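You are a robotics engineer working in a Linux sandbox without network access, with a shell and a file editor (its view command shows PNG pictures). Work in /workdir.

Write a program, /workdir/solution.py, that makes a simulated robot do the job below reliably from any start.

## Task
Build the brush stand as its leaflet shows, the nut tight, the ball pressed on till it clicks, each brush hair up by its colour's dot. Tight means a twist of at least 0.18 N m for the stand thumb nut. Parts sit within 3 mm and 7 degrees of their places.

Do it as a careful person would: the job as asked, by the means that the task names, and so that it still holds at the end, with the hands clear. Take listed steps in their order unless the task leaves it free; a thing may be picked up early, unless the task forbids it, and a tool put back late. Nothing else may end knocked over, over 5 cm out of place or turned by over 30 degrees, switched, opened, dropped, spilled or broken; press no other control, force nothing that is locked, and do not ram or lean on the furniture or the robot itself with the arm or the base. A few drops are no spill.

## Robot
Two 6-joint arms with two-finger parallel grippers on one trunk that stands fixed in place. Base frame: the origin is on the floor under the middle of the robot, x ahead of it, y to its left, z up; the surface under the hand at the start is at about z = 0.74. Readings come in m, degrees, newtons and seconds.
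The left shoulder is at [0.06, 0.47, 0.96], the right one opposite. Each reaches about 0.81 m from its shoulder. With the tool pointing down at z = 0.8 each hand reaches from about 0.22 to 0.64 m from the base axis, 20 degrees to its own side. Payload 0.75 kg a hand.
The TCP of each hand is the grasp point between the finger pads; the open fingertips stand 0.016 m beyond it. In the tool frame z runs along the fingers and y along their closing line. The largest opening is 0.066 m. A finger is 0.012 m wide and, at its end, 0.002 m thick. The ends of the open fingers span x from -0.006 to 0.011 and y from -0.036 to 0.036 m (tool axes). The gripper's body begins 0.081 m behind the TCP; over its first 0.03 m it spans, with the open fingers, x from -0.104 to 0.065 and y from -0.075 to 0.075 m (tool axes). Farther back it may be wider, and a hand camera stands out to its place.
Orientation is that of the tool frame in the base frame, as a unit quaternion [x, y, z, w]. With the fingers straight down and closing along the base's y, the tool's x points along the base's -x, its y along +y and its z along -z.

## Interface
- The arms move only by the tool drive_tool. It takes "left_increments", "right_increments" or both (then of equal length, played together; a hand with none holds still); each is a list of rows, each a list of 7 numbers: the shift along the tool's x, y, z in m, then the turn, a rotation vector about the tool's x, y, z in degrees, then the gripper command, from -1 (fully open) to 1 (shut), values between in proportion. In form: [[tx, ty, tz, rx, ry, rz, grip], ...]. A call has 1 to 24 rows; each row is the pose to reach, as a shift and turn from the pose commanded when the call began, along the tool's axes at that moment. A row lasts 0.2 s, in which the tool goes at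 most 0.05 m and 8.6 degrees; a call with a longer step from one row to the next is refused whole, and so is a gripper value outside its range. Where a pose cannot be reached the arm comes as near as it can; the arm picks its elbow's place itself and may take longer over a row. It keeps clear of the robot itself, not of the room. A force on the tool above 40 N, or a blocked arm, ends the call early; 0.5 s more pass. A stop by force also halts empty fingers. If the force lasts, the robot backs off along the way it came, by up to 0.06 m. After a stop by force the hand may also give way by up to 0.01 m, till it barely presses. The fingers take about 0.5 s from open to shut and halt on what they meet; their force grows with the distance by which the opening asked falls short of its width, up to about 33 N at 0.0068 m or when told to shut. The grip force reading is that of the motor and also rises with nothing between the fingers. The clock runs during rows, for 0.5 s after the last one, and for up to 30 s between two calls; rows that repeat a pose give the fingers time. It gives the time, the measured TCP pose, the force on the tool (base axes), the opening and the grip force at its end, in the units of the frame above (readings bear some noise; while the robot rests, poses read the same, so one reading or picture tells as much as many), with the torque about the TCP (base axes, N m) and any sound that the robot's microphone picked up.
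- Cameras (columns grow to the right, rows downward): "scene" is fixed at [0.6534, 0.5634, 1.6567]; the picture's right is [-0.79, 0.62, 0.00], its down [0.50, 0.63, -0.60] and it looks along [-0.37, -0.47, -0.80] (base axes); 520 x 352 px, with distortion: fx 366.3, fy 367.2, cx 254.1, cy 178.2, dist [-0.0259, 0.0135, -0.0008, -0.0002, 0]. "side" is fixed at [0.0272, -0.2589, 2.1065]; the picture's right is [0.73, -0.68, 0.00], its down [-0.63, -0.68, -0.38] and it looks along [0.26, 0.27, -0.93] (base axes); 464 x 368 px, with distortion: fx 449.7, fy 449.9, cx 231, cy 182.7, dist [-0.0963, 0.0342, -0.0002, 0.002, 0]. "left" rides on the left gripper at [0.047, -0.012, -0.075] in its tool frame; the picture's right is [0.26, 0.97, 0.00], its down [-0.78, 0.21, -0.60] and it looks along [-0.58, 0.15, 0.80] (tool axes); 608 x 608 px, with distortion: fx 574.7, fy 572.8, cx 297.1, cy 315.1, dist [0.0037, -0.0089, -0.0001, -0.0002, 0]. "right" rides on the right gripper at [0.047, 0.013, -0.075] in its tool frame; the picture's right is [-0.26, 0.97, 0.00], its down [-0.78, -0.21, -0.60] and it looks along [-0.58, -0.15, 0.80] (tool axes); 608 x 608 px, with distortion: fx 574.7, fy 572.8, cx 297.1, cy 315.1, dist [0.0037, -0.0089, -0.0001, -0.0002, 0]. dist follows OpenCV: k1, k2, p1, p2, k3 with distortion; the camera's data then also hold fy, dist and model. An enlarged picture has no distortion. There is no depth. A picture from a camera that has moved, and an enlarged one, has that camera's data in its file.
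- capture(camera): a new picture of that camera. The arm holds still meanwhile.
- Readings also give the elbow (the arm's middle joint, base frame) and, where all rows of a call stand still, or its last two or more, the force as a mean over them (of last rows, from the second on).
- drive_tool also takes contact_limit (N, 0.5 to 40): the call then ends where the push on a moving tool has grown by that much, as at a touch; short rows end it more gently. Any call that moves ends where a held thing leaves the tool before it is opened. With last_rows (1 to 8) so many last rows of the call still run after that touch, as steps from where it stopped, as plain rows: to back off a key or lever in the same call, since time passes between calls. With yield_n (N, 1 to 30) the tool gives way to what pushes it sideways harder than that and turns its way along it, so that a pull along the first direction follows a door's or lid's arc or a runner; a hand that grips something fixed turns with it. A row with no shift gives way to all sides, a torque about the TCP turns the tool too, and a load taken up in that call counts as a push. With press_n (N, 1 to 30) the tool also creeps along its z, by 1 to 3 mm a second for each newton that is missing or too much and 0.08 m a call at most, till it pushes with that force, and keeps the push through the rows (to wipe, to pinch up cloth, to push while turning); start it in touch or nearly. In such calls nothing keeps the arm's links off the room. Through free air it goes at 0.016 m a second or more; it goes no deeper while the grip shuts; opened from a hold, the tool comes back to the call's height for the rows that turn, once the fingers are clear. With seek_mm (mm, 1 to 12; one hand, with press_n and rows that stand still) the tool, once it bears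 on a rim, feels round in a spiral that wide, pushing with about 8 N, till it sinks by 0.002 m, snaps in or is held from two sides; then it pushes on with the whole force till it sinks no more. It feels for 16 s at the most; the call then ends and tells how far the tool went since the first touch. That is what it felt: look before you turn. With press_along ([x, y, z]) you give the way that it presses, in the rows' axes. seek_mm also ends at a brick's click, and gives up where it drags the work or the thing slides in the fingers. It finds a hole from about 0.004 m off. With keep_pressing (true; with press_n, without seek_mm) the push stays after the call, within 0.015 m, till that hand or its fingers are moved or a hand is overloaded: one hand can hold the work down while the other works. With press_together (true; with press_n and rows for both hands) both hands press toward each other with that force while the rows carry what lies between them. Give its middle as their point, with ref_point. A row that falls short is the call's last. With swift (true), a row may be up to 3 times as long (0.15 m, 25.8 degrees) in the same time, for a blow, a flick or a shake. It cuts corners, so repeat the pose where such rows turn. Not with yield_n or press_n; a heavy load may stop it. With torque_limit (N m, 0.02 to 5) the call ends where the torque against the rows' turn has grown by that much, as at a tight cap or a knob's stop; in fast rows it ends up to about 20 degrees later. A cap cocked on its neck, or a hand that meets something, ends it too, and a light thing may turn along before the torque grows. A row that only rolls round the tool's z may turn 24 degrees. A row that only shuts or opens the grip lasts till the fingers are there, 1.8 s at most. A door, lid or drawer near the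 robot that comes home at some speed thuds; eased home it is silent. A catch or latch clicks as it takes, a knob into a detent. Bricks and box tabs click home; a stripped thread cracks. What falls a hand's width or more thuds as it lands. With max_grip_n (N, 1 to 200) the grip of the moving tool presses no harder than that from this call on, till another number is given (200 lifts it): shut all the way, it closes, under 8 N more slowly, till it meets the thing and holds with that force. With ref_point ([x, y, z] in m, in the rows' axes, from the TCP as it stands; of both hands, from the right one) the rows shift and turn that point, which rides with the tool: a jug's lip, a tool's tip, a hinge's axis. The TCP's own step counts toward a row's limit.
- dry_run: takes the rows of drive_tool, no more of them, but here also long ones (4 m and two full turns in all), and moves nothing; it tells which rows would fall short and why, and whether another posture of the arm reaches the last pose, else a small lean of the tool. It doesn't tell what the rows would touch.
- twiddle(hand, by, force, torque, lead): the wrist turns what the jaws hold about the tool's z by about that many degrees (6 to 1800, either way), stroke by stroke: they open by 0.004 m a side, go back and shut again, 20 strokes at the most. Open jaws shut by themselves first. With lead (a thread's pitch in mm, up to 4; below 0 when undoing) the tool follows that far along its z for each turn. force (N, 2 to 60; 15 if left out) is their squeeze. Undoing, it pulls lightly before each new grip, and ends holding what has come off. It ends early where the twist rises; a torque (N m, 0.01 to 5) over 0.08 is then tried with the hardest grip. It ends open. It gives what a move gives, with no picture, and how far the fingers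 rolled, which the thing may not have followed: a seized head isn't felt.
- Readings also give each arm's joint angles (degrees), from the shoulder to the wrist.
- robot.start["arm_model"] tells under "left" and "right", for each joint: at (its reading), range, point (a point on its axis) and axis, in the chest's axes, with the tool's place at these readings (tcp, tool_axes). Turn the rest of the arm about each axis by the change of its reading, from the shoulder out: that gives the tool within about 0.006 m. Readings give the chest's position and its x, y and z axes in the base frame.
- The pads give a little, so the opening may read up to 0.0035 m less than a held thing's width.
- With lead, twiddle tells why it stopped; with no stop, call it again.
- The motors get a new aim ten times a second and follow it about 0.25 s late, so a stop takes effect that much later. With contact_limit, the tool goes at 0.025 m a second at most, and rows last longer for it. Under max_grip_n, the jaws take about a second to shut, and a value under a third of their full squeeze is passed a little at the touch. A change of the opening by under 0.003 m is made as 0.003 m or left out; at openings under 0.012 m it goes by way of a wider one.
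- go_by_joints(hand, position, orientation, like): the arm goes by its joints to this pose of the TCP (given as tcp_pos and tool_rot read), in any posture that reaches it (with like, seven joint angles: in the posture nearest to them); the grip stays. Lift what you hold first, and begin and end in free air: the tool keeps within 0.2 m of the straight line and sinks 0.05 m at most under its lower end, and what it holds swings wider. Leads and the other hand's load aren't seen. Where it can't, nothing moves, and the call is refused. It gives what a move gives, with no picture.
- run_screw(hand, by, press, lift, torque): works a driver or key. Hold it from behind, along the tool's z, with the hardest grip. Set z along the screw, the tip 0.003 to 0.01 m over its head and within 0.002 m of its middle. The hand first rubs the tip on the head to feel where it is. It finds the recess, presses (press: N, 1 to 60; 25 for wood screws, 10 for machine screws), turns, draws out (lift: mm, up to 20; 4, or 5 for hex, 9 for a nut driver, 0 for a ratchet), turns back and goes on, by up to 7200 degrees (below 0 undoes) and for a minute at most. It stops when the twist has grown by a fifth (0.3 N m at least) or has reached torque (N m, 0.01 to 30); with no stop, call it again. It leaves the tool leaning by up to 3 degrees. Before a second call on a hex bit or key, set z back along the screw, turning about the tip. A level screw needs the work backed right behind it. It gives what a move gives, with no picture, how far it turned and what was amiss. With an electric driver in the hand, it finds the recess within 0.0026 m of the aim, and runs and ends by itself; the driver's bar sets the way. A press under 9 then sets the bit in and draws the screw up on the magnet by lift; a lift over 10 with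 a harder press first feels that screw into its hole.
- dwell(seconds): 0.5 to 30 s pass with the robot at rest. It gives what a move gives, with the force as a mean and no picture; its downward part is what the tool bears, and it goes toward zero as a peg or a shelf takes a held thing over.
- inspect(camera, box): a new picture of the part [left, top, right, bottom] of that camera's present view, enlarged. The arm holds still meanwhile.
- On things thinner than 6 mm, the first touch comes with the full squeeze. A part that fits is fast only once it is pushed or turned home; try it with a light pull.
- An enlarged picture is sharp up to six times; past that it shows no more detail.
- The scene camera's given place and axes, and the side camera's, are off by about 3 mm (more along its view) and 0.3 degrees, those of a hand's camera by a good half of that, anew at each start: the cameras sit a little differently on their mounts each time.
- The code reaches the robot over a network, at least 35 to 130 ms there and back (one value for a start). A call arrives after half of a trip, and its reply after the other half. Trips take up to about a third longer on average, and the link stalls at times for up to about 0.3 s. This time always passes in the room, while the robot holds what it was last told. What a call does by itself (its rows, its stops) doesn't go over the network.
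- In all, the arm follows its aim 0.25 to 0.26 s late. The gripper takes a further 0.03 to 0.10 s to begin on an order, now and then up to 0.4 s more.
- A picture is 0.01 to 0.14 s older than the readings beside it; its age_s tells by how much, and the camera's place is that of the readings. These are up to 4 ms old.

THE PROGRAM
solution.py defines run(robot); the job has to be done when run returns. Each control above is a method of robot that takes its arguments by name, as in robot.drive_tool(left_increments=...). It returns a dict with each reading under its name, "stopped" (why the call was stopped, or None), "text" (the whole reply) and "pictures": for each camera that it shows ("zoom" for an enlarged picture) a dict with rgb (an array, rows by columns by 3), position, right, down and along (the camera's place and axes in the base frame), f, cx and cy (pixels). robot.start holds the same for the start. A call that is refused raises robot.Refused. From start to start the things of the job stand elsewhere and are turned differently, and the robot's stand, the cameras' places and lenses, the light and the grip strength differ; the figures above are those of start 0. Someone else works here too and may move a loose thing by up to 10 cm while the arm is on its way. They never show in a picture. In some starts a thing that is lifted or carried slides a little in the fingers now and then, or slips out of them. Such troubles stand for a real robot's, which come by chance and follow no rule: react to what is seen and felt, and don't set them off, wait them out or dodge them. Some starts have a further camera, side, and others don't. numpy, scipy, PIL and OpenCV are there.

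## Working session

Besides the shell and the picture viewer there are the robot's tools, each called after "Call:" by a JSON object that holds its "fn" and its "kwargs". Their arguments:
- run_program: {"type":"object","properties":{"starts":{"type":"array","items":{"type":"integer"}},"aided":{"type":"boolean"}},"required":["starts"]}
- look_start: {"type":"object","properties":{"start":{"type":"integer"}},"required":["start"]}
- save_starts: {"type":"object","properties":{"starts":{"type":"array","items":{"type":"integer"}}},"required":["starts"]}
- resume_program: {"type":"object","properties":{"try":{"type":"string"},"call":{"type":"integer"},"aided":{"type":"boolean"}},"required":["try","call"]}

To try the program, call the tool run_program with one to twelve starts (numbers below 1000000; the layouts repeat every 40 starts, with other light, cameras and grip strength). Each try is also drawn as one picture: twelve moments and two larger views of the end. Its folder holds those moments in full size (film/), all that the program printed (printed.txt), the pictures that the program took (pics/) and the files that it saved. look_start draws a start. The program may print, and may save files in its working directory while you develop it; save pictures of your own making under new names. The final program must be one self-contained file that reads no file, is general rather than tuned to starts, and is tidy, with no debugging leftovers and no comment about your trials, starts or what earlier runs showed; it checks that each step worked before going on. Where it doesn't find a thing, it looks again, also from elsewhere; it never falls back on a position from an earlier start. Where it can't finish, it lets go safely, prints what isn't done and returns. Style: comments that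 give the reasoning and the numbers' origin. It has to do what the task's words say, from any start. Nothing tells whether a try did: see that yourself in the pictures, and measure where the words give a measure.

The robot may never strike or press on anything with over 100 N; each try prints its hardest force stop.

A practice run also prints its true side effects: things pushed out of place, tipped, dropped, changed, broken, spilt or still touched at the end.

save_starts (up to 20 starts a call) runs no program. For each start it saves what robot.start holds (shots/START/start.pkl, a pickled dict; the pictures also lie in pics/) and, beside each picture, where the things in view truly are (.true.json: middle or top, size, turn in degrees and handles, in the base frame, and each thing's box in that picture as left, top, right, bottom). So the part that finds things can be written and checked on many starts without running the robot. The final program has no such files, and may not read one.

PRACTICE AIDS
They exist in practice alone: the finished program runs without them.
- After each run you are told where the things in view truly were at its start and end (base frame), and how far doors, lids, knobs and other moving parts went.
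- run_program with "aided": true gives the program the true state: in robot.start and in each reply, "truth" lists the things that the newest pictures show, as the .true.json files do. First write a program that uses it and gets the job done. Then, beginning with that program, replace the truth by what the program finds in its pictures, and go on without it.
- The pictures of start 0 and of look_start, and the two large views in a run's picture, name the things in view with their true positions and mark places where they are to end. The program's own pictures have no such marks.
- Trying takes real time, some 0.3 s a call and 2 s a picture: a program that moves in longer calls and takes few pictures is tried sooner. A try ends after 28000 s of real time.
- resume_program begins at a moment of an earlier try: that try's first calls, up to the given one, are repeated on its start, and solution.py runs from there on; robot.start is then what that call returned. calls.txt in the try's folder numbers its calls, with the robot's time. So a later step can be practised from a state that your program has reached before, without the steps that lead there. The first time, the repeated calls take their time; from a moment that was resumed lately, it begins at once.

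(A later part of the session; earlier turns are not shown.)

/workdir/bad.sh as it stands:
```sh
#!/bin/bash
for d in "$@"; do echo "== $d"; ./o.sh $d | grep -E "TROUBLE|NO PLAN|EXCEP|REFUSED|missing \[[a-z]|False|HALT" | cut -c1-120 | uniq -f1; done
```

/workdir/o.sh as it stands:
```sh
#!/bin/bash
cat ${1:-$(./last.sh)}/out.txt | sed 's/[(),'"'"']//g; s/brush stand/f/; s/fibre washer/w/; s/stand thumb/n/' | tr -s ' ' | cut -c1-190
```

Call:
{"fn": "run_program", "kwargs": {"starts": [137,138,139,140,141,142,143,144], "aided": true}}

```text
start 137: the program ran to its end; ended at 2444 s after 1172 calls; force stops 0; side effects: none; picture: runs/048_start137/film.png
truly, at the start (base frame, m): brush stand foot middle [0.465, -0.04, 0.825], turned -90.0 degrees; drip dish middle [0.36, 0.135, 0.76], turned -90.0 degrees; short sleeve middle [0.467, 0.307, 0.759], turned -138.0 degrees; socket disc middle [0.316, 0.32, 0.763], turned -122.0 degrees; long sleeve middle [0.522, 0.281, 0.769], turned -111.0 degrees; guide disc middle [0.495, 0.2, 0.761], turned -90.0 degrees; fibre washer middle [0.325, 0.005, 0.761], turned -90.0 degrees; red-handled brush middle [0.467, -0.267, 0.847], turned -90.0 degrees; orange-handled brush middle [0.377, -0.325, 0.847], turned -90.0 degrees; yellow-handled brush middle [0.465, -0.379, 0.847], turned -90.0 degrees; green-handled brush middle [0.377, -0.213, 0.847], turned -90.0 degrees; blue-handled brush middle [0.377, -0.377, 0.847], turned -90.0 degrees; purple-handled brush middle [0.467, -0.213, 0.847], turned -90.0 degrees; black-handled brush middle [0.377, -0.269, 0.847], turned -90.0 degrees; white-handled brush middle [0.465, -0.323, 0.847], turned -90.0 degrees; stand thumb nut middle [0.334, -0.05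, 0.759], turned -99.0 degrees
truly, at the end (base frame, m): brush stand foot middle [0.465, -0.041, 0.825], turned -90.0 degrees; drip dish middle [0.465, -0.041, 0.774], turned -90.0 degrees; short sleeve middle [0.465, -0.042, 0.789], turned 143.0 degrees; socket disc middle [0.465, -0.041, 0.807], turned 90.0 degrees; long sleeve middle [0.465, -0.041, 0.836], turned 154.0 degrees; guide disc middle [0.466, -0.041, 0.862], turned -180.0 degrees; fibre washer middle [0.466, -0.041, 0.872], turned -59.0 degrees; red-handled brush middle [0.467, -0.265, 0.847], turned -90.0 degrees; orange-handled brush middle [0.377, -0.325, 0.847], turned -90.0 degrees; yellow-handled brush middle [0.465, -0.379, 0.847], turned -90.0 degrees; green-handled brush middle [0.377, -0.213, 0.847], turned -90.0 degrees; blue-handled brush middle [0.377, -0.377, 0.847], turned -90.0 degrees; purple-handled brush middle [0.467, -0.213, 0.847], turned -90.0 degrees; black-handled brush middle [0.377, -0.269, 0.847], turned -90.0 degrees; white-handled brush middle [0.465, -0.323, 0.847], turned -90.0 degrees; stand thumb nut middle [0.345, 0.156, 0.759], turned -153.0 degrees
Gave up: the thumb nut does not get to its place.
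12 undone

start 138: the program ran to its end; ended at 1885 s after 1136 calls; force stops 0; side effects: none; picture: runs/048_start138/film.png
truly, at the start (base frame, m): brush stand foot middle [0.465, 0.11, 0.825], turned -90.0 degrees; drip dish middle [0.36, 0.285, 0.76], turned -90.0 degrees; short sleeve middle [0.456, -0.004, 0.759], turned -86.0 degrees; socket disc middle [0.335, 0.492, 0.763], turned -126.0 degrees; long sleeve middle [0.584, 0.157, 0.769], turned -61.0 degrees; guide disc middle [0.528, 0.361, 0.761], turned 155.0 degrees; fibre washer middle [0.325, 0.155, 0.761], turned -90.0 degrees; red-handled brush middle [0.467, -0.119, 0.847], turned -90.0 degrees; orange-handled brush middle [0.377, -0.175, 0.847], turned -90.0 degrees; yellow-handled brush middle [0.465, -0.229, 0.847], turned -90.0 degrees; green-handled brush middle [0.377, -0.063, 0.847], turned -90.0 degrees; blue-handled brush middle [0.377, -0.227, 0.847], turned -90.0 degrees; purple-handled brush middle [0.467, -0.063, 0.847], turned -90.0 degrees; black-handled brush middle [0.377, -0.119, 0.847], turned -90.0 degrees; white-handled brush middle [0.465, -0.173, 0.847], turned -90.0 degrees; stand thumb nut middle [0.325, 0.09, 0.759], turned -90.0 degrees
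truly, at the end (base frame, m): brush stand foot middle [0.458, 0.11, 0.825], turned -92.0 degrees; drip dish middle [0.458, 0.11, 0.774], turned -93.0 degrees; short sleeve middle [0.457, 0.11, 0.789], turned -51.0 degrees; socket disc middle [0.458, 0.11, 0.807], turned 86.0 degrees; long sleeve middle [0.458, 0.11, 0.835], turned -75.0 degrees; guide disc middle [0.458, 0.11, 0.861], turned 87.0 degrees; fibre washer middle [0.458, 0.11, 0.871], turned -137.0 degrees; red-handled brush middle [0.495, 0.095, 0.893], turned 20.0 degrees; orange-handled brush middle [0.471, 0.072, 0.893], turned -11.0 degrees; yellow-handled brush middle [0.441, 0.073, 0.894], turned -151.0 degrees; green-handled brush middle [0.421, 0.096, 0.893], turned -10.0 degrees; blue-handled brush middle [0.422, 0.128, 0.894], turned -24.0 degrees; purple-handled brush middle [0.444, 0.149, 0.894], turned -31.0 degrees; black-handled brush middle [0.476, 0.146, 0.893], turned -28.0 degrees; white-handled brush middle [0.496, 0.123, 0.893], turned -173.0 degrees; stand thumb nut middle [0.458, 0.11, 0.88], turned 171.0 degrees
0 undone

start 139: the program ran to its end; ended at 2535 s after 1229 calls; force stops 0; side effects: none; picture: runs/048_start139/film.png
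truly, at the start (base frame, m): brush stand foot middle [0.465, 0.01, 0.825], turned -90.0 degrees; drip dish middle [0.417, 0.178, 0.76], turned 63.0 degrees; short sleeve middle [0.254, 0.129, 0.751], turned -91.0 degrees; socket disc middle [0.368, 0.392, 0.763], turned 47.0 degrees; long sleeve middle [0.617, 0.026, 0.751], turned -88.0 degrees; guide disc middle [0.568, 0.278, 0.761], turned -179.0 degrees; fibre washer middle [0.325, 0.055, 0.761], turned -90.0 degrees; red-handled brush middle [0.467, -0.218, 0.847], turned -90.0 degrees; orange-handled brush middle [0.377, -0.275, 0.847], turned -90.0 degrees; yellow-handled brush middle [0.465, -0.329, 0.847], turned -90.0 degrees; green-handled brush middle [0.377, -0.163, 0.847], turned -90.0 degrees; blue-handled brush middle [0.377, -0.327, 0.847], turned -90.0 degrees; purple-handled brush middle [0.467, -0.163, 0.847], turned -90.0 degrees; black-handled brush middle [0.377, -0.219, 0.847], turned -90.0 degrees; white-handled brush middle [0.465, -0.273, 0.847], turned -90.0 degrees; stand thumb nut middle [0.345, -0.043, 0.759], turned -171.0 degrees
truly, at the end (base frame, m): brush stand foot middle [0.466, 0.009, 0.825], turned -90.0 degrees; drip dish middle [0.465, 0.009, 0.774], turned 0.0 degrees; short sleeve middle [0.465, 0.009, 0.789], turned -157.0 degrees; socket disc middle [0.465, 0.01, 0.807], turned -91.0 degrees; long sleeve middle [0.465, 0.01, 0.836], turned 7.0 degrees; guide disc middle [0.465, 0.01, 0.862], turned -180.0 degrees; fibre washer middle [0.466, 0.009, 0.872], turned -151.0 degrees; red-handled brush middle [0.467, -0.219, 0.847], turned -90.0 degrees; orange-handled brush middle [0.377, -0.275, 0.847], turned -90.0 degrees; yellow-handled brush middle [0.465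, -0.329, 0.847], turned -90.0 degrees; green-handled brush middle [0.377, -0.163, 0.847], turned -90.0 degrees; blue-handled brush middle [0.377, -0.327, 0.847], turned -90.0 degrees; purple-handled brush middle [0.467, -0.163, 0.847], turned -90.0 degrees; black-handled brush middle [0.377, -0.219, 0.847], turned -90.0 degrees; white-handled brush middle [0.465, -0.273, 0.847], turned -90.0 degrees; stand thumb nut middle [0.314, -0.095, 0.759], turned 86.0 degrees
Gave up: the thumb nut does not get to its place.
12 undone

start 140: the program ran to its end; ended at 2548 s after 1407 calls; force stops 0; side effects: none; picture: runs/048_start140/film.png
truly, at the start (base frame, m): brush stand foot middle [0.505, 0.061, 0.825], turned -90.0 degrees; drip dish middle [0.4, 0.236, 0.76], turned -90.0 degrees; short sleeve middle [0.559, 0.181, 0.759], turned 139.0 degrees; socket disc middle [0.416, 0.451, 0.763], turned 30.0 degrees; long sleeve middle [0.61, 0.127, 0.769], turned 38.0 degrees; guide disc middle [0.584, 0.327, 0.761], turned -133.0 degrees; fibre washer middle [0.365, 0.106, 0.761], turned -90.0 degrees; red-handled brush middle [0.507, -0.166, 0.847], turned -90.0 degrees; orange-handled brush middle [0.417, -0.224, 0.847], turned -90.0 degrees; yellow-handled brush middle [0.504, -0.278, 0.847], turned -90.0 degrees; green-handled brush middle [0.417, -0.112, 0.847], turned -90.0 degrees; blue-handled brush middle [0.417, -0.276, 0.847], turned -90.0 degrees; purple-handled brush middle [0.507, -0.112, 0.847], turned -90.0 degrees; black-handled brush middle [0.417, -0.168, 0.847], turned -90.0 degrees; white-handled brush middle [0.505, -0.222, 0.847], turned -90.0 degrees; stand thumb nut middle [0.38, 0.008, 0.759], turned 25.0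 degrees
truly, at the end (base frame, m): brush stand foot middle [0.502, 0.063, 0.825], turned -91.0 degrees; drip dish middle [0.502, 0.063, 0.774], turned -92.0 degrees; short sleeve middle [0.502, 0.062, 0.789], turned 136.0 degrees; socket disc middle [0.502, 0.063, 0.807], turned -92.0 degrees; long sleeve middle [0.502, 0.062, 0.835], turned 24.0 degrees; guide disc middle [0.502, 0.063, 0.861], turned 178.0 degrees; fibre washer middle [0.502, 0.062, 0.871], turned -155.0 degrees; red-handled brush middle [0.539, 0.046, 0.894], turned -115.0 degrees; orange-handled brush middle [0.517, 0.025, 0.894], turned -10.0 degrees; yellow-handled brush middle [0.486, 0.026, 0.894], turned -131.0 degrees; green-handled brush middle [0.465, 0.048, 0.894], turned -151.0 degrees; blue-handled brush middle [0.466, 0.079, 0.893], turned -31.0 degrees; purple-handled brush middle [0.488, 0.1, 0.893], turned -44.0 degrees; black-handled brush middle [0.519, 0.099, 0.893], turned -40.0 degrees; white-handled brush middle [0.54, 0.076, 0.893], turned -21.0 degrees; stand thumb nut middle [0.502, 0.063, 0.88], turned -42.0 degrees
Gave up: no free way for the right arm.
0 undone

start 141: the program ran to its end; ended at 1146 s after 606 calls; force stops 0; side effects: none; picture: runs/048_start141/film.png
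truly, at the start (base frame, m): brush stand foot middle [0.418, 0.145, 0.825], turned -90.0 degrees; drip dish middle [0.312, 0.319, 0.76], turned -90.0 degrees; short sleeve middle [0.499, -0.054, 0.759], turned 41.0 degrees; socket disc middle [0.312, 0.509, 0.763], turned -111.0 degrees; long sleeve middle [0.199, 0.376, 0.751], turned -93.0 degrees; guide disc middle [0.473, 0.413, 0.761], turned 10.0 degrees; fibre washer middle [0.278, 0.189, 0.761], turned -90.0 degrees; red-handled brush middle [0.421, -0.083, 0.847], turned -90.0 degrees; orange-handled brush middle [0.331, -0.141, 0.847], turned -90.0 degrees; yellow-handled brush middle [0.42, -0.194, 0.847], turned -90.0 degrees; green-handled brush middle [0.331, -0.028, 0.847], turned -90.0 degrees; blue-handled brush middle [0.331, -0.192, 0.847], turned -90.0 degrees; purple-handled brush middle [0.421, -0.028, 0.847], turned -90.0 degrees; black-handled brush middle [0.331, -0.084, 0.847], turned -90.0 degrees; white-handled brush middle [0.419, -0.138, 0.847], turned -90.0 degrees; stand thumb nut middle [0.296, 0.142, 0.759], turned -178.0 degrees
truly, at the end (base frame, m): brush stand foot middle [0.418, 0.145, 0.825], turned -90.0 degrees; drip dish middle [0.418, 0.145, 0.774], turned -179.0 degrees; short sleeve middle [0.418, 0.144, 0.789], turned -8.0 degrees; socket disc middle [0.418, 0.145, 0.807], turned 180.0 degrees; long sleeve middle [0.199, 0.376, 0.751], turned -93.0 degrees; guide disc middle [0.473, 0.413, 0.761], turned 10.0 degrees; fibre washer middle [0.278, 0.189, 0.761], turned -90.0 degrees; red-handled brush middle [0.421, -0.083, 0.847], turned -90.0 degrees; orange-handled brush middle [0.331, -0.141, 0.847], turned -90.0 degrees; yellow-handled brush middle [0.419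, -0.194, 0.847], turned -90.0 degrees; green-handled brush middle [0.331, -0.028, 0.847], turned -90.0 degrees; blue-handled brush middle [0.331, -0.192, 0.847], turned -90.0 degrees; purple-handled brush middle [0.421, -0.028, 0.847], turned -90.0 degrees; black-handled brush middle [0.331, -0.084, 0.847], turned -90.0 degrees; white-handled brush middle [0.419, -0.138, 0.847], turned -90.0 degrees; stand thumb nut middle [0.296, 0.142, 0.759], turned -178.0 degrees
Gave up: the long sleeve is not to be seen.
15 undone

start 142: the program ran to its end; ended at 2070 s after 1246 calls; force stops 0; side effects: none; picture: runs/048_start142/film.png
truly, at the start (base frame, m): brush stand foot middle [0.459, 0.012, 0.825], turned -91.0 degrees; drip dish middle [0.359, 0.19, 0.76], turned -91.0 degrees; short sleeve middle [0.607, 0.16, 0.747], turned 7.0 degrees; socket disc middle [0.408, 0.406, 0.763], turned 139.0 degrees; long sleeve middle [0.563, -0.158, 0.769], turned -68.0 degrees; guide disc middle [0.556, 0.268, 0.761], turned 73.0 degrees; fibre washer middle [0.321, 0.061, 0.761], turned -91.0 degrees; red-handled brush middle [0.456, -0.216, 0.847], turned -91.0 degrees; orange-handled brush middle [0.364, -0.271, 0.847], turned -91.0 degrees; yellow-handled brush middle [0.451, -0.327, 0.847], turned -91.0 degrees; green-handled brush middle [0.367, -0.158, 0.847], turned -91.0 degrees; blue-handled brush middle [0.363, -0.322, 0.847], turned -91.0 degrees; purple-handled brush middle [0.457, -0.161, 0.847], turned -91.0 degrees; black-handled brush middle [0.366, -0.214, 0.847], turned -91.0 degrees; white-handled brush middle [0.452, -0.271, 0.847], turned -91.0 degrees; stand thumb nut middle [0.347, -0.031, 0.759], turned -120.0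 degrees
truly, at the end (base frame, m): brush stand foot middle [0.459, 0.012, 0.825], turned -92.0 degrees; drip dish middle [0.459, 0.012, 0.774], turned 177.0 degrees; short sleeve middle [0.459, 0.013, 0.789], turned -15.0 degrees; socket disc middle [0.459, 0.012, 0.807], turned -3.0 degrees; long sleeve middle [0.46, 0.012, 0.835], turned -100.0 degrees; guide disc middle [0.459, 0.012, 0.861], turned -2.0 degrees; fibre washer middle [0.459, 0.012, 0.871], turned -155.0 degrees; red-handled brush middle [0.495, -0.005, 0.893], turned -144.0 degrees; orange-handled brush middle [0.473, -0.025, 0.893], turned -41.0 degrees; yellow-handled brush middle [0.443, -0.024, 0.894], turned -133.0 degrees; green-handled brush middle [0.422, -0.002, 0.893], turned -141.0 degrees; blue-handled brush middle [0.423, 0.029, 0.894], turned -111.0 degrees; purple-handled brush middle [0.445, 0.049, 0.894], turned 7.0 degrees; black-handled brush middle [0.476, 0.049, 0.893], turned -21.0 degrees; white-handled brush middle [0.496, 0.026, 0.893], turned 179.0 degrees; stand thumb nut middle [0.459, 0.012, 0.88], turned 162.0 degrees
0 undone

start 143: the program ran to its end; ended at 2527 s after 1442 calls; force stops 0; side effects: none; picture: runs/048_start143/film.png
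truly, at the start (base frame, m): brush stand foot middle [0.55, 0.039, 0.825], turned -88.0 degrees; drip dish middle [0.439, 0.21, 0.76], turned -88.0 degrees; short sleeve middle [0.585, -0.071, 0.759], turned -82.0 degrees; socket disc middle [0.397, 0.351, 0.763], turned -54.0 degrees; long sleeve middle [0.607, 0.231, 0.769], turned -100.0 degrees; guide disc middle [0.609, 0.344, 0.761], turned -141.0 degrees; fibre washer middle [0.408, 0.079, 0.761], turned -88.0 degrees; red-handled brush middle [0.559, -0.189, 0.847], turned -88.0 degrees; orange-handled brush middle [0.471, -0.249, 0.847], turned -88.0 degrees; yellow-handled brush middle [0.561, -0.3, 0.847], turned -88.0 degrees; green-handled brush middle [0.467, -0.137, 0.847], turned -88.0 degrees; blue-handled brush middle [0.473, -0.301, 0.847], turned -88.0 degrees; purple-handled brush middle [0.557, -0.134, 0.847], turned -88.0 degrees; black-handled brush middle [0.469, -0.193, 0.847], turned -88.0 degrees; white-handled brush middle [0.559, -0.244, 0.847], turned -88.0 degrees; stand thumb nut middle [0.438, 0.007, 0.759], turned -121.0 degrees
truly, at the end (base frame, m): brush stand foot middle [0.545, 0.036, 0.825], turned -91.0 degrees; drip dish middle [0.545, 0.035, 0.774], turned -90.0 degrees; short sleeve middle [0.545, 0.035, 0.789], turned 20.0 degrees; socket disc middle [0.545, 0.035, 0.807], turned 178.0 degrees; long sleeve middle [0.545, 0.036, 0.835], turned -152.0 degrees; guide disc middle [0.545, 0.035, 0.861], turned -92.0 degrees; fibre washer middle [0.545, 0.036, 0.871], turned -144.0 degrees; red-handled brush middle [0.581, 0.018, 0.893], turned -57.0 degrees; orange-handled brush middle [0.559, -0.002, 0.894], turned -22.0 degrees; yellow-handled brush middle [0.528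, -0.001, 0.894], turned -119.0 degrees; green-handled brush middle [0.508, 0.022, 0.893], turned -140.0 degrees; blue-handled brush middle [0.507, 0.052, 0.893], turned -37.0 degrees; purple-handled brush middle [0.53, 0.074, 0.893], turned -41.0 degrees; black-handled brush middle [0.562, 0.072, 0.893], turned -46.0 degrees; white-handled brush middle [0.582, 0.05, 0.893], turned -30.0 degrees; stand thumb nut middle [0.545, 0.036, 0.88], turned 129.0 degrees
0 undone

start 144: the program ran to its end; ended at 2251 s after 1099 calls; force stops 0; side effects: none; picture: runs/048_start144/film.png
truly, at the start (base frame, m): brush stand foot middle [0.465, 0.06, 0.825], turned -90.0 degrees; drip dish middle [0.326, 0.226, 0.76], turned -149.0 degrees; short sleeve middle [0.607, 0.276, 0.747], turned 151.0 degrees; socket disc middle [0.36, 0.375, 0.763], turned -90.0 degrees; long sleeve middle [0.448, 0.388, 0.769], turned -123.0 degrees; guide disc middle [0.509, 0.291, 0.761], turned -10.0 degrees; fibre washer middle [0.325, 0.105, 0.761], turned -90.0 degrees; red-handled brush middle [0.467, -0.167, 0.847], turned -90.0 degrees; orange-handled brush middle [0.377, -0.225, 0.847], turned -90.0 degrees; yellow-handled brush middle [0.465, -0.279, 0.847], turned -90.0 degrees; green-handled brush middle [0.377, -0.113, 0.847], turned -90.0 degrees; blue-handled brush middle [0.377, -0.277, 0.847], turned -90.0 degrees; purple-handled brush middle [0.467, -0.113, 0.847], turned -90.0 degrees; black-handled brush middle [0.377, -0.169, 0.847], turned -90.0 degrees; white-handled brush middle [0.465, -0.223, 0.847], turned -90.0 degrees; stand thumb nut middle [0.325, 0.04, 0.759], turned -90.0 degrees
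truly, at the end (base frame, m): brush stand foot middle [0.465, 0.06, 0.825], turned -90.0 degrees; drip dish middle [0.465, 0.06, 0.774], turned -91.0 degrees; short sleeve middle [0.466, 0.059, 0.789], turned 130.0 degrees; socket disc middle [0.465, 0.06, 0.807], turned 0.0 degrees; long sleeve middle [0.465, 0.059, 0.836], turned 147.0 degrees; guide disc middle [0.465, 0.06, 0.862], turned 0.0 degrees; fibre washer middle [0.466, 0.06, 0.872], turned -120.0 degrees; red-handled brush middle [0.467, -0.167, 0.847], turned -90.0 degrees; orange-handled brush middle [0.377, -0.225, 0.847], turned -90.0 degrees; yellow-handled brush middle [0.465, -0.279, 0.847], turned -90.0 degrees; green-handled brush middle [0.377, -0.113, 0.847], turned -90.0 degrees; blue-handled brush middle [0.377, -0.277, 0.847], turned -90.0 degrees; purple-handled brush middle [0.467, -0.113, 0.847], turned -90.0 degrees; black-handled brush middle [0.377, -0.169, 0.847], turned -90.0 degrees; white-handled brush middle [0.465, -0.223, 0.847], turned -90.0 degrees; stand thumb nut middle [0.316, 0.001, 0.759], turned 72.0 degrees
Gave up: stopped in row 5 (left hand): the held thing left the tool; the commanded pose is now the measured one.
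12 undone
```

```bash
cd /workdir && ./bad.sh runs/048_* 2>&1 | cut -c1-220 | head -150
```

```text
== runs/048_start137
[229] confirm long sleeve False 0.38 err [50.7 -58.1 3.4] lean 30/T0 cpu 2
[388] TROUBLE in travel : stopped in row 8 right hand: the held thing left the tool; the commanded pose is now the measu
[401] confirm thumb nut False 0.14 err [95.9 -18.4 103.1] lean 42/T148 cpu 3
[418] PLAN thumb nut left slant 40 strain 0.0 0.2 crowd 0.0 0.0 HALT [ 0.317 -0.145] lean 0 cpu 3
[431] TROUBLE in watch : the thumb nut has slipped [0.39 0.3 0.19]
[435] TROUBLE in watch : the thumb nut has slipped [0.33 0.34 0.19]
[440] TROUBLE in watch : the thumb nut has slipped [0.33 0.29 0.32]
[443] TROUBLE in watch : the thumb nut has slipped [0.38 0.3 0.32]
[499] PLAN thumb nut left slant 160 shallow floor -1 strain 0.0 0.0 crowd 0.0 0.0 HALT [0.347 0.155] lean 180 cpu 109
[540] PLAN thumb nut left slant 160 shallow floor -1 strain 0.0 0.0 crowd 0.0 0.0 HALT [0.347 0.155] lean 180 cpu 105
[571] PLAN thumb nut left slant 160 shallow floor -1 strain 0.0 0.0 crowd 0.0 0.0 HALT [0.347 0.155] lean 180 cpu 101
[602] PLAN thumb nut left slant 160 shallow floor -1 strain 0.0 0.0 crowd 0.0 0.0 HALT [0.347 0.155] lean 180 cpu 92
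[633] PLAN thumb nut left slant 160 shallow floor -1 strain 0.0 0.0 crowd 0.0 0.0 HALT [0.347 0.155] lean 180 cpu 90
[664] PLAN thumb nut left slant 160 shallow floor -1 strain 0.0 0.0 crowd 0.0 0.0 HALT [0.347 0.155] lean 180 cpu 94
[683] TROUBLE in fit : the thumb nut does not get to its place [0.59 0.59]
[708] PLAN thumb nut left slant 10 shallow floor 5 strain 0.0 0.0 crowd 0.0 0.0 HALT [0.347 0.155] lean 0 cpu 10
[735] PLAN thumb nut left slant 160 shallow floor -1 strain 0.0 0.0 crowd 0.0 0.0 HALT [0.347 0.155] lean 180 cpu 101
[766] PLAN thumb nut left slant 160 shallow floor -1 strain 0.0 0.0 crowd 0.0 0.0 HALT [0.347 0.155] lean 180 cpu 105
[801] PLAN thumb nut left slant 160 shallow floor -1 strain 0.0 0.0 crowd 0.0 0.0 HALT [0.347 0.155] lean 180 cpu 107
[836] PLAN thumb nut left slant 160 shallow floor -1 strain 0.0 0.0 crowd 0.0 0.0 HALT [0.347 0.155] lean 180 cpu 106
[865] PLAN thumb nut left slant 160 shallow floor -1 strain 0.0 0.0 crowd 0.0 0.0 HALT [0.347 0.155] lean 180 cpu 101
[884] TROUBLE in fit : the thumb nut does not get to its place [0.59 0.59]
[909] PLAN thumb nut left slant 10 shallow floor 5 strain 0.0 0.0 crowd 0.0 0.0 HALT [0.347 0.155] lean 0 cpu 10
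[936] PLAN thumb nut left slant 10 shallow floor 5 strain 0.0 0.0 crowd 0.0 0.0 HALT [0.347 0.155] lean 0 cpu 9
[967] PLAN thumb nut left slant 10 shallow floor 5 strain 0.0 0.0 crowd 0.0 0.0 HALT [0.347 0.155] lean 0 cpu 10
[977] TROUBLE in pick : stopped in row 6 left hand: the held thing left the tool; the commanded pose is now the measured
[990] PLAN thumb nut left slant 160 shallow floor -1 strain 0.0 0.0 crowd 0.0 0.0 HALT [0.347 0.155] lean 180 cpu 99
[1021] PLAN thumb nut left slant 160 shallow floor -1 strain 0.0 0.0 crowd 0.0 0.0 HALT [0.347 0.155] lean 180 cpu 86
[1054] PLAN thumb nut left slant 160 shallow floor -1 strain 0.0 0.0 crowd 0.0 0.0 HALT [0.347 0.155] lean 180 cpu 99
[1085] PLAN thumb nut left slant 160 shallow floor -1 strain 0.0 0.0 crowd 0.0 0.0 HALT [0.347 0.155] lean 180 cpu 91
[1116] PLAN thumb nut left slant 160 shallow floor -1 strain 0.0 0.0 crowd 0.0 0.0 HALT [0.347 0.155] lean 180 cpu 112
[1151] PLAN thumb nut left slant 160 shallow floor -1 strain 0.0 0.0 crowd 0.0 0.0 HALT [0.347 0.155] lean 180 cpu 109
[1170] TROUBLE in fit : the thumb nut does not get to its place [0.61 0.62]
== runs/048_start138
== runs/048_start139
[77] PLAN long sleeve left slant 120 shallow strain 3.9 0.3 crowd 2.6 0.0 HALT [0.339 0.172] lean 90 cpu 20
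[427] TROUBLE in travel : stopped in row 6 left hand: the held thing left the tool; the commanded pose is now the measur
[454] PLAN thumb nut right slant 20 shallow floor 5 strain 0.1 0.0 crowd 0.5 0.0 HALT [ 0.309 -0.006] lean 0 cpu 11
[486] PLAN thumb nut right slant 20 shallow floor 5 strain 0.0 0.0 crowd 0.0 0.0 HALT [ 0.309 -0.006] lean 0 cpu 15
[514] PLAN thumb nut right slant 20 shallow floor 5 strain 0.0 0.0 crowd 0.0 0.0 HALT [ 0.309 -0.006] lean 0 cpu 13
[541] PLAN thumb nut right slant 20 shallow floor 5 strain 0.0 0.0 crowd 0.0 0.0 HALT [ 0.309 -0.006] lean 0 cpu 14
[597] PLAN thumb nut right slant 160 shallow floor -1 strain 0.3 0.3 crowd 0.0 0.0 HALT [ 0.309 -0.006] lean 180 cpu 123
[617] TROUBLE in fit : the thumb nut does not get to its place [0.42 0.45]
[670] PLAN thumb nut right slant 20 shallow floor 5 strain 0.0 0.0 crowd 0.0 0.0 HALT [ 0.309 -0.006] lean 0 cpu 13
[680] TROUBLE in pick : stopped in row 5 right hand: the held thing left the tool; the commanded pose is now the measure
[693] PLAN thumb nut left slant 20 shallow floor 5 strain 0.0 0.0 crowd 0.0 0.0 HALT [ 0.309 -0.006] lean 0 cpu 12
[765] PLAN thumb nut left slant 20 shallow floor 5 strain 0.0 0.0 crowd 0.0 0.0 HALT [ 0.309 -0.006] lean 0 cpu 13
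[896] TROUBLE in fit : the thumb nut does not get to its place [0.86 0.86]
[909] PLAN thumb nut left slant 20 shallow floor 5 strain 0.0 0.0 crowd 0.0 0.0 HALT [ 0.309 -0.006] lean 0 cpu 13
[1022] TROUBLE in measure : the thumb nut is not where it should be [0.13 0.18]
[1035] confirm thumb nut False 0.17 err [1.4 66.0 23.5] lean 54/T180 cpu 3
[1052] PLAN thumb nut left slant 20 shallow floor 5 strain 0.0 0.0 crowd 0.0 0.0 HALT [ 0.309 -0.096] lean 0 cpu 13
[1083] PLAN thumb nut left slant 20 shallow floor 5 strain 0.0 0.0 crowd 0.0 0.0 HALT [ 0.309 -0.096] lean 0 cpu 12
[1118] PLAN thumb nut right slant 160 shallow floor -1 strain 0.0 0.0 crowd 0.0 0.0 HALT [ 0.309 -0.096] lean 180 cpu 11
[1145] PLAN thumb nut left slant 20 shallow floor 5 strain 0.0 0.0 crowd 0.0 0.0 HALT [ 0.309 -0.096] lean 0 cpu 11
[1179] PLAN thumb nut right slant 160 shallow floor -1 strain 0.0 0.0 crowd 0.0 0.0 HALT [ 0.309 -0.096] lean 180 cpu 11
[1206] PLAN thumb nut left slant 20 shallow floor 5 strain 0.0 0.0 crowd 0.0 0.0 HALT [ 0.309 -0.096] lean 0 cpu 11
[1227] TROUBLE in fit : the thumb nut does not get to its place [0.87 0.87]
== runs/048_start140
[95] TROUBLE in pick : the fingers missed the ball [0.67 0.67]
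[107] confirm ball False 0.09 lean 10 at [112 -87 5] cpu 3
[136] TROUBLE in travel : no free way for the right arm []
[156] lower False 7 calls 1.8 [-149.8 -201.6]
[168] lower False 7 calls 1.9 [-149.4 -200.9]
[180] lower False 7 calls 1.7 [-149.5 -202.1]
[181] TROUBLE in place : the ball sticks on its way down []
[892] PLAN ball left slant -50 strain 0.3 0.3 crowd 0.5 0.0 HALT [ 0.429 -0.046] lean 0 cpu 2
[1034] PLAN white brush right slant 20 strain 0.1 0.2 crowd 0.6 0.0 HALT [ 0.413 -0.168] lean 0 cpu 4
[1157] PLAN red brush right slant 30 strain 0.2 0.2 crowd 0.0 0.0 HALT [ 0.503 -0.114] lean 0 cpu 5
== runs/048_start141
[79] FIND cpu 36 missing [long sleeve] []
[236] confirm long sleeve False 0.27 err [290.0 -415.7 27.6] lean 35/T90 cpu 4
[278] FIND cpu 14 missing [long sleeve] []
[278] TROUBLE in locate : the long sleeve is not to be seen [0.58 0.57 0.56]
[318] FIND cpu 14 missing [long sleeve] []
[326] confirm long sleeve False 0.28 err [195.3 -349.6 2.8] lean 36/T90 cpu 3
[326] TROUBLE in locate : the long sleeve is not to be seen [0.28 0.32 0.28]
[366] FIND cpu 14 missing [long sleeve] []
[383] confirm long sleeve False 0.29 err [195.8 -350.0 2.2] lean 35/T90 cpu 3
[421] FIND cpu 16 missing [long sleeve] []
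[429] confirm long sleeve False 0.28 err [194.0 -351.0 3.1] lean 34/T90 cpu 3
[429] TROUBLE in locate : the long sleeve is not to be seen [0.27 0.26 0.28]
[439] confirm long sleeve False 0.27 err [196.1 -349.9 2.2] lean 36/T90 cpu 3
[446] confirm long sleeve False 0.28 err [195.1 -343.6 -5.7] lean 1/T90 cpu 3
[484] FIND cpu 14 missing [long sleeve] []
[484] TROUBLE in locate : the long sleeve is not to be seen [0.57 0.69 0.37]
[525] FIND cpu 15 missing [long sleeve] []
[534] confirm long sleeve False 0.27 err [189.0 -346.9 10.3] lean 37/T90 cpu 3
[534] TROUBLE in locate : the long sleeve is not to be seen [0.3 0.3 0.27]
[556] confirm long sleeve False 0.25 err [183.0 -339.7 11.3] lean 36/T90 cpu 3
[596] FIND cpu 13 missing [long sleeve] []
[604] confirm long sleeve False 0.31 err [194.9 -352.4 1.6] lean 36/T90 cpu 3
[604] TROUBLE in locate : the long sleeve is not to be seen [0.33 0.31 0.31]
== runs/048_start142
[780] PLAN ball left slant 120 strain 0.5 0.3 crowd 0.0 0.0 HALT [0.313 0.134] lean 76 cpu 6
[782] TROUBLE in travel : the left arm did not get there []
[785] TROUBLE in confirm : the left arm did not get there []
[836] PLAN ball left slant 120 strain 0.3 0.5 crowd 0.1 0.0 HALT [0.313 0.134] lean 76 cpu 9
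[862] PLAN ball right slant 30 strain 0.5 0.0 crowd 0.0 0.0 HALT [0.312 0.11 ] lean 0 cpu 2
== runs/048_start143
[77] NO PLAN ball cpu 23
[86] NO PLAN ball cpu 21
[151] TROUBLE in travel : no free way for the right arm []
[193] confirm short sleeve False 0.15 err [12.3 -57.0 3.0] lean 1/T0 cpu 3
[851] NO PLAN ball cpu 18
[851] PLAN ball right slant 20 strain 1.2 0.0 crowd 0.0 0.0 HALT [ 0.511 -0.081] lean 0 cpu 2
[851] PLAN ball right slant 20 strain 1.2 0.0 crowd 0.4 0.0 HALT [ 0.511 -0.081] lean 0 cpu 2
[851] PLAN ball right slant 20 strain 1.2 0.1 crowd 0.4 0.0 HALT [0.403 0.005] lean 0 cpu 1
[851] NO PLAN ball cpu 18
[1018] NO PLAN white brush cpu 0
[1060] PLAN white brush right slant 20 strain 0.1 0.1 crowd 1.2 0.0 HALT [ 0.47 -0.19] lean 0 cpu 3
[1092] lower False 7 calls 33.7 [-110.1 -242.4]
[1153] lower False 7 calls 57.6 [ 3. -1.6]
[1169] lower False 7 calls 58.0 [3.5 0.1]
[1190] PLAN red brush right slant 30 strain 0.1 0.1 crowd 0.0 0.0 HALT [ 0.47 -0.19] lean 0 cpu 3
[1222] lower False 13 calls 4.2 [-107.4 -207.8]
== runs/048_start144
[353] TROUBLE in travel : stopped in row 4 left hand: the held thing left the tool; the commanded pose is now the measur
[366] PLAN thumb nut left slant 20 shallow strain 0.2 0.0 crowd 2.5 0.0 HALT [ 0.318 -0.003] lean 0 cpu 12
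[396] PLAN thumb nut right slant 20 shallow floor 5 strain 0.0 0.0 crowd 0.0 0.0 HALT [ 0.318 -0.003] lean 0 cpu 15
[425] PLAN thumb nut right slant 20 shallow floor 5 strain 0.0 0.0 crowd 0.0 0.0 HALT [ 0.318 -0.003] lean 0 cpu 14
[481] PLAN thumb nut right slant 20 shallow floor 5 strain 0.0 0.0 crowd 0.0 0.0 HALT [ 0.318 -0.003] lean 0 cpu 15
[512] PLAN thumb nut right slant 20 shallow floor 5 strain 0.0 0.0 crowd 0.0 0.0 HALT [ 0.318 -0.003] lean 0 cpu 14
[533] TROUBLE in fit : the thumb nut does not get to its place [0.88 0.88]
[584] PLAN thumb nut right slant 20 shallow floor 5 strain 0.0 0.0 crowd 0.0 0.0 HALT [ 0.318 -0.003] lean 0 cpu 14
[642] PLAN thumb nut right slant 20 shallow floor 5 strain 0.0 0.0 crowd 0.0 0.0 HALT [ 0.318 -0.003] lean 0 cpu 13
[727] PLAN thumb nut right slant 20 shallow floor 5 strain 0.0 0.0 crowd 0.0 0.0 HALT [ 0.318 -0.003] lean 0 cpu 12
[748] TROUBLE in fit : the thumb nut does not get to its place [0.89 0.89]
[758] PLAN thumb nut right slant 20 shallow floor 5 strain 0.0 0.0 crowd 0.0 0.0 HALT [ 0.318 -0.003] lean 0 cpu 12
[843] PLAN thumb nut right slant 20 shallow floor 5 strain 0.0 0.0 crowd 0.0 0.0 HALT [ 0.318 -0.003] lean 0 cpu 13
[872] PLAN thumb nut right slant 20 shallow floor 5 strain 0.0 0.0 crowd 0.0 0.0 HALT [ 0.318 -0.003] lean 0 cpu 12
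[922] TROUBLE in fit : the thumb nut does not get to its place [0.91 0.91]
[932] PLAN thumb nut right slant 20 shallow floor 5 strain 0.0 0.0 crowd 0.0 0.0 HALT [ 0.318 -0.003] lean 0 cpu 13
[971] TROUBLE in pick : stopped in row 7 right hand: the held thing left the tool; the commanded pose is now the measure
[984] PLAN thumb nut left slant 20 shallow floor 5 strain 0.0 0.0 crowd 0.0 0.0 HALT [ 0.318 -0.003] lean 0 cpu 13
[1049] PLAN thumb nut left slant 20 shallow floor 5 strain 0.0 0.0 crowd 0.0 0.0 HALT [ 0.318 -0.003] lean 0 cpu 14
[1095] TROUBLE in pick : stopped in row 5 left hand: the held thing left the tool; the commanded pose is now the measure
```

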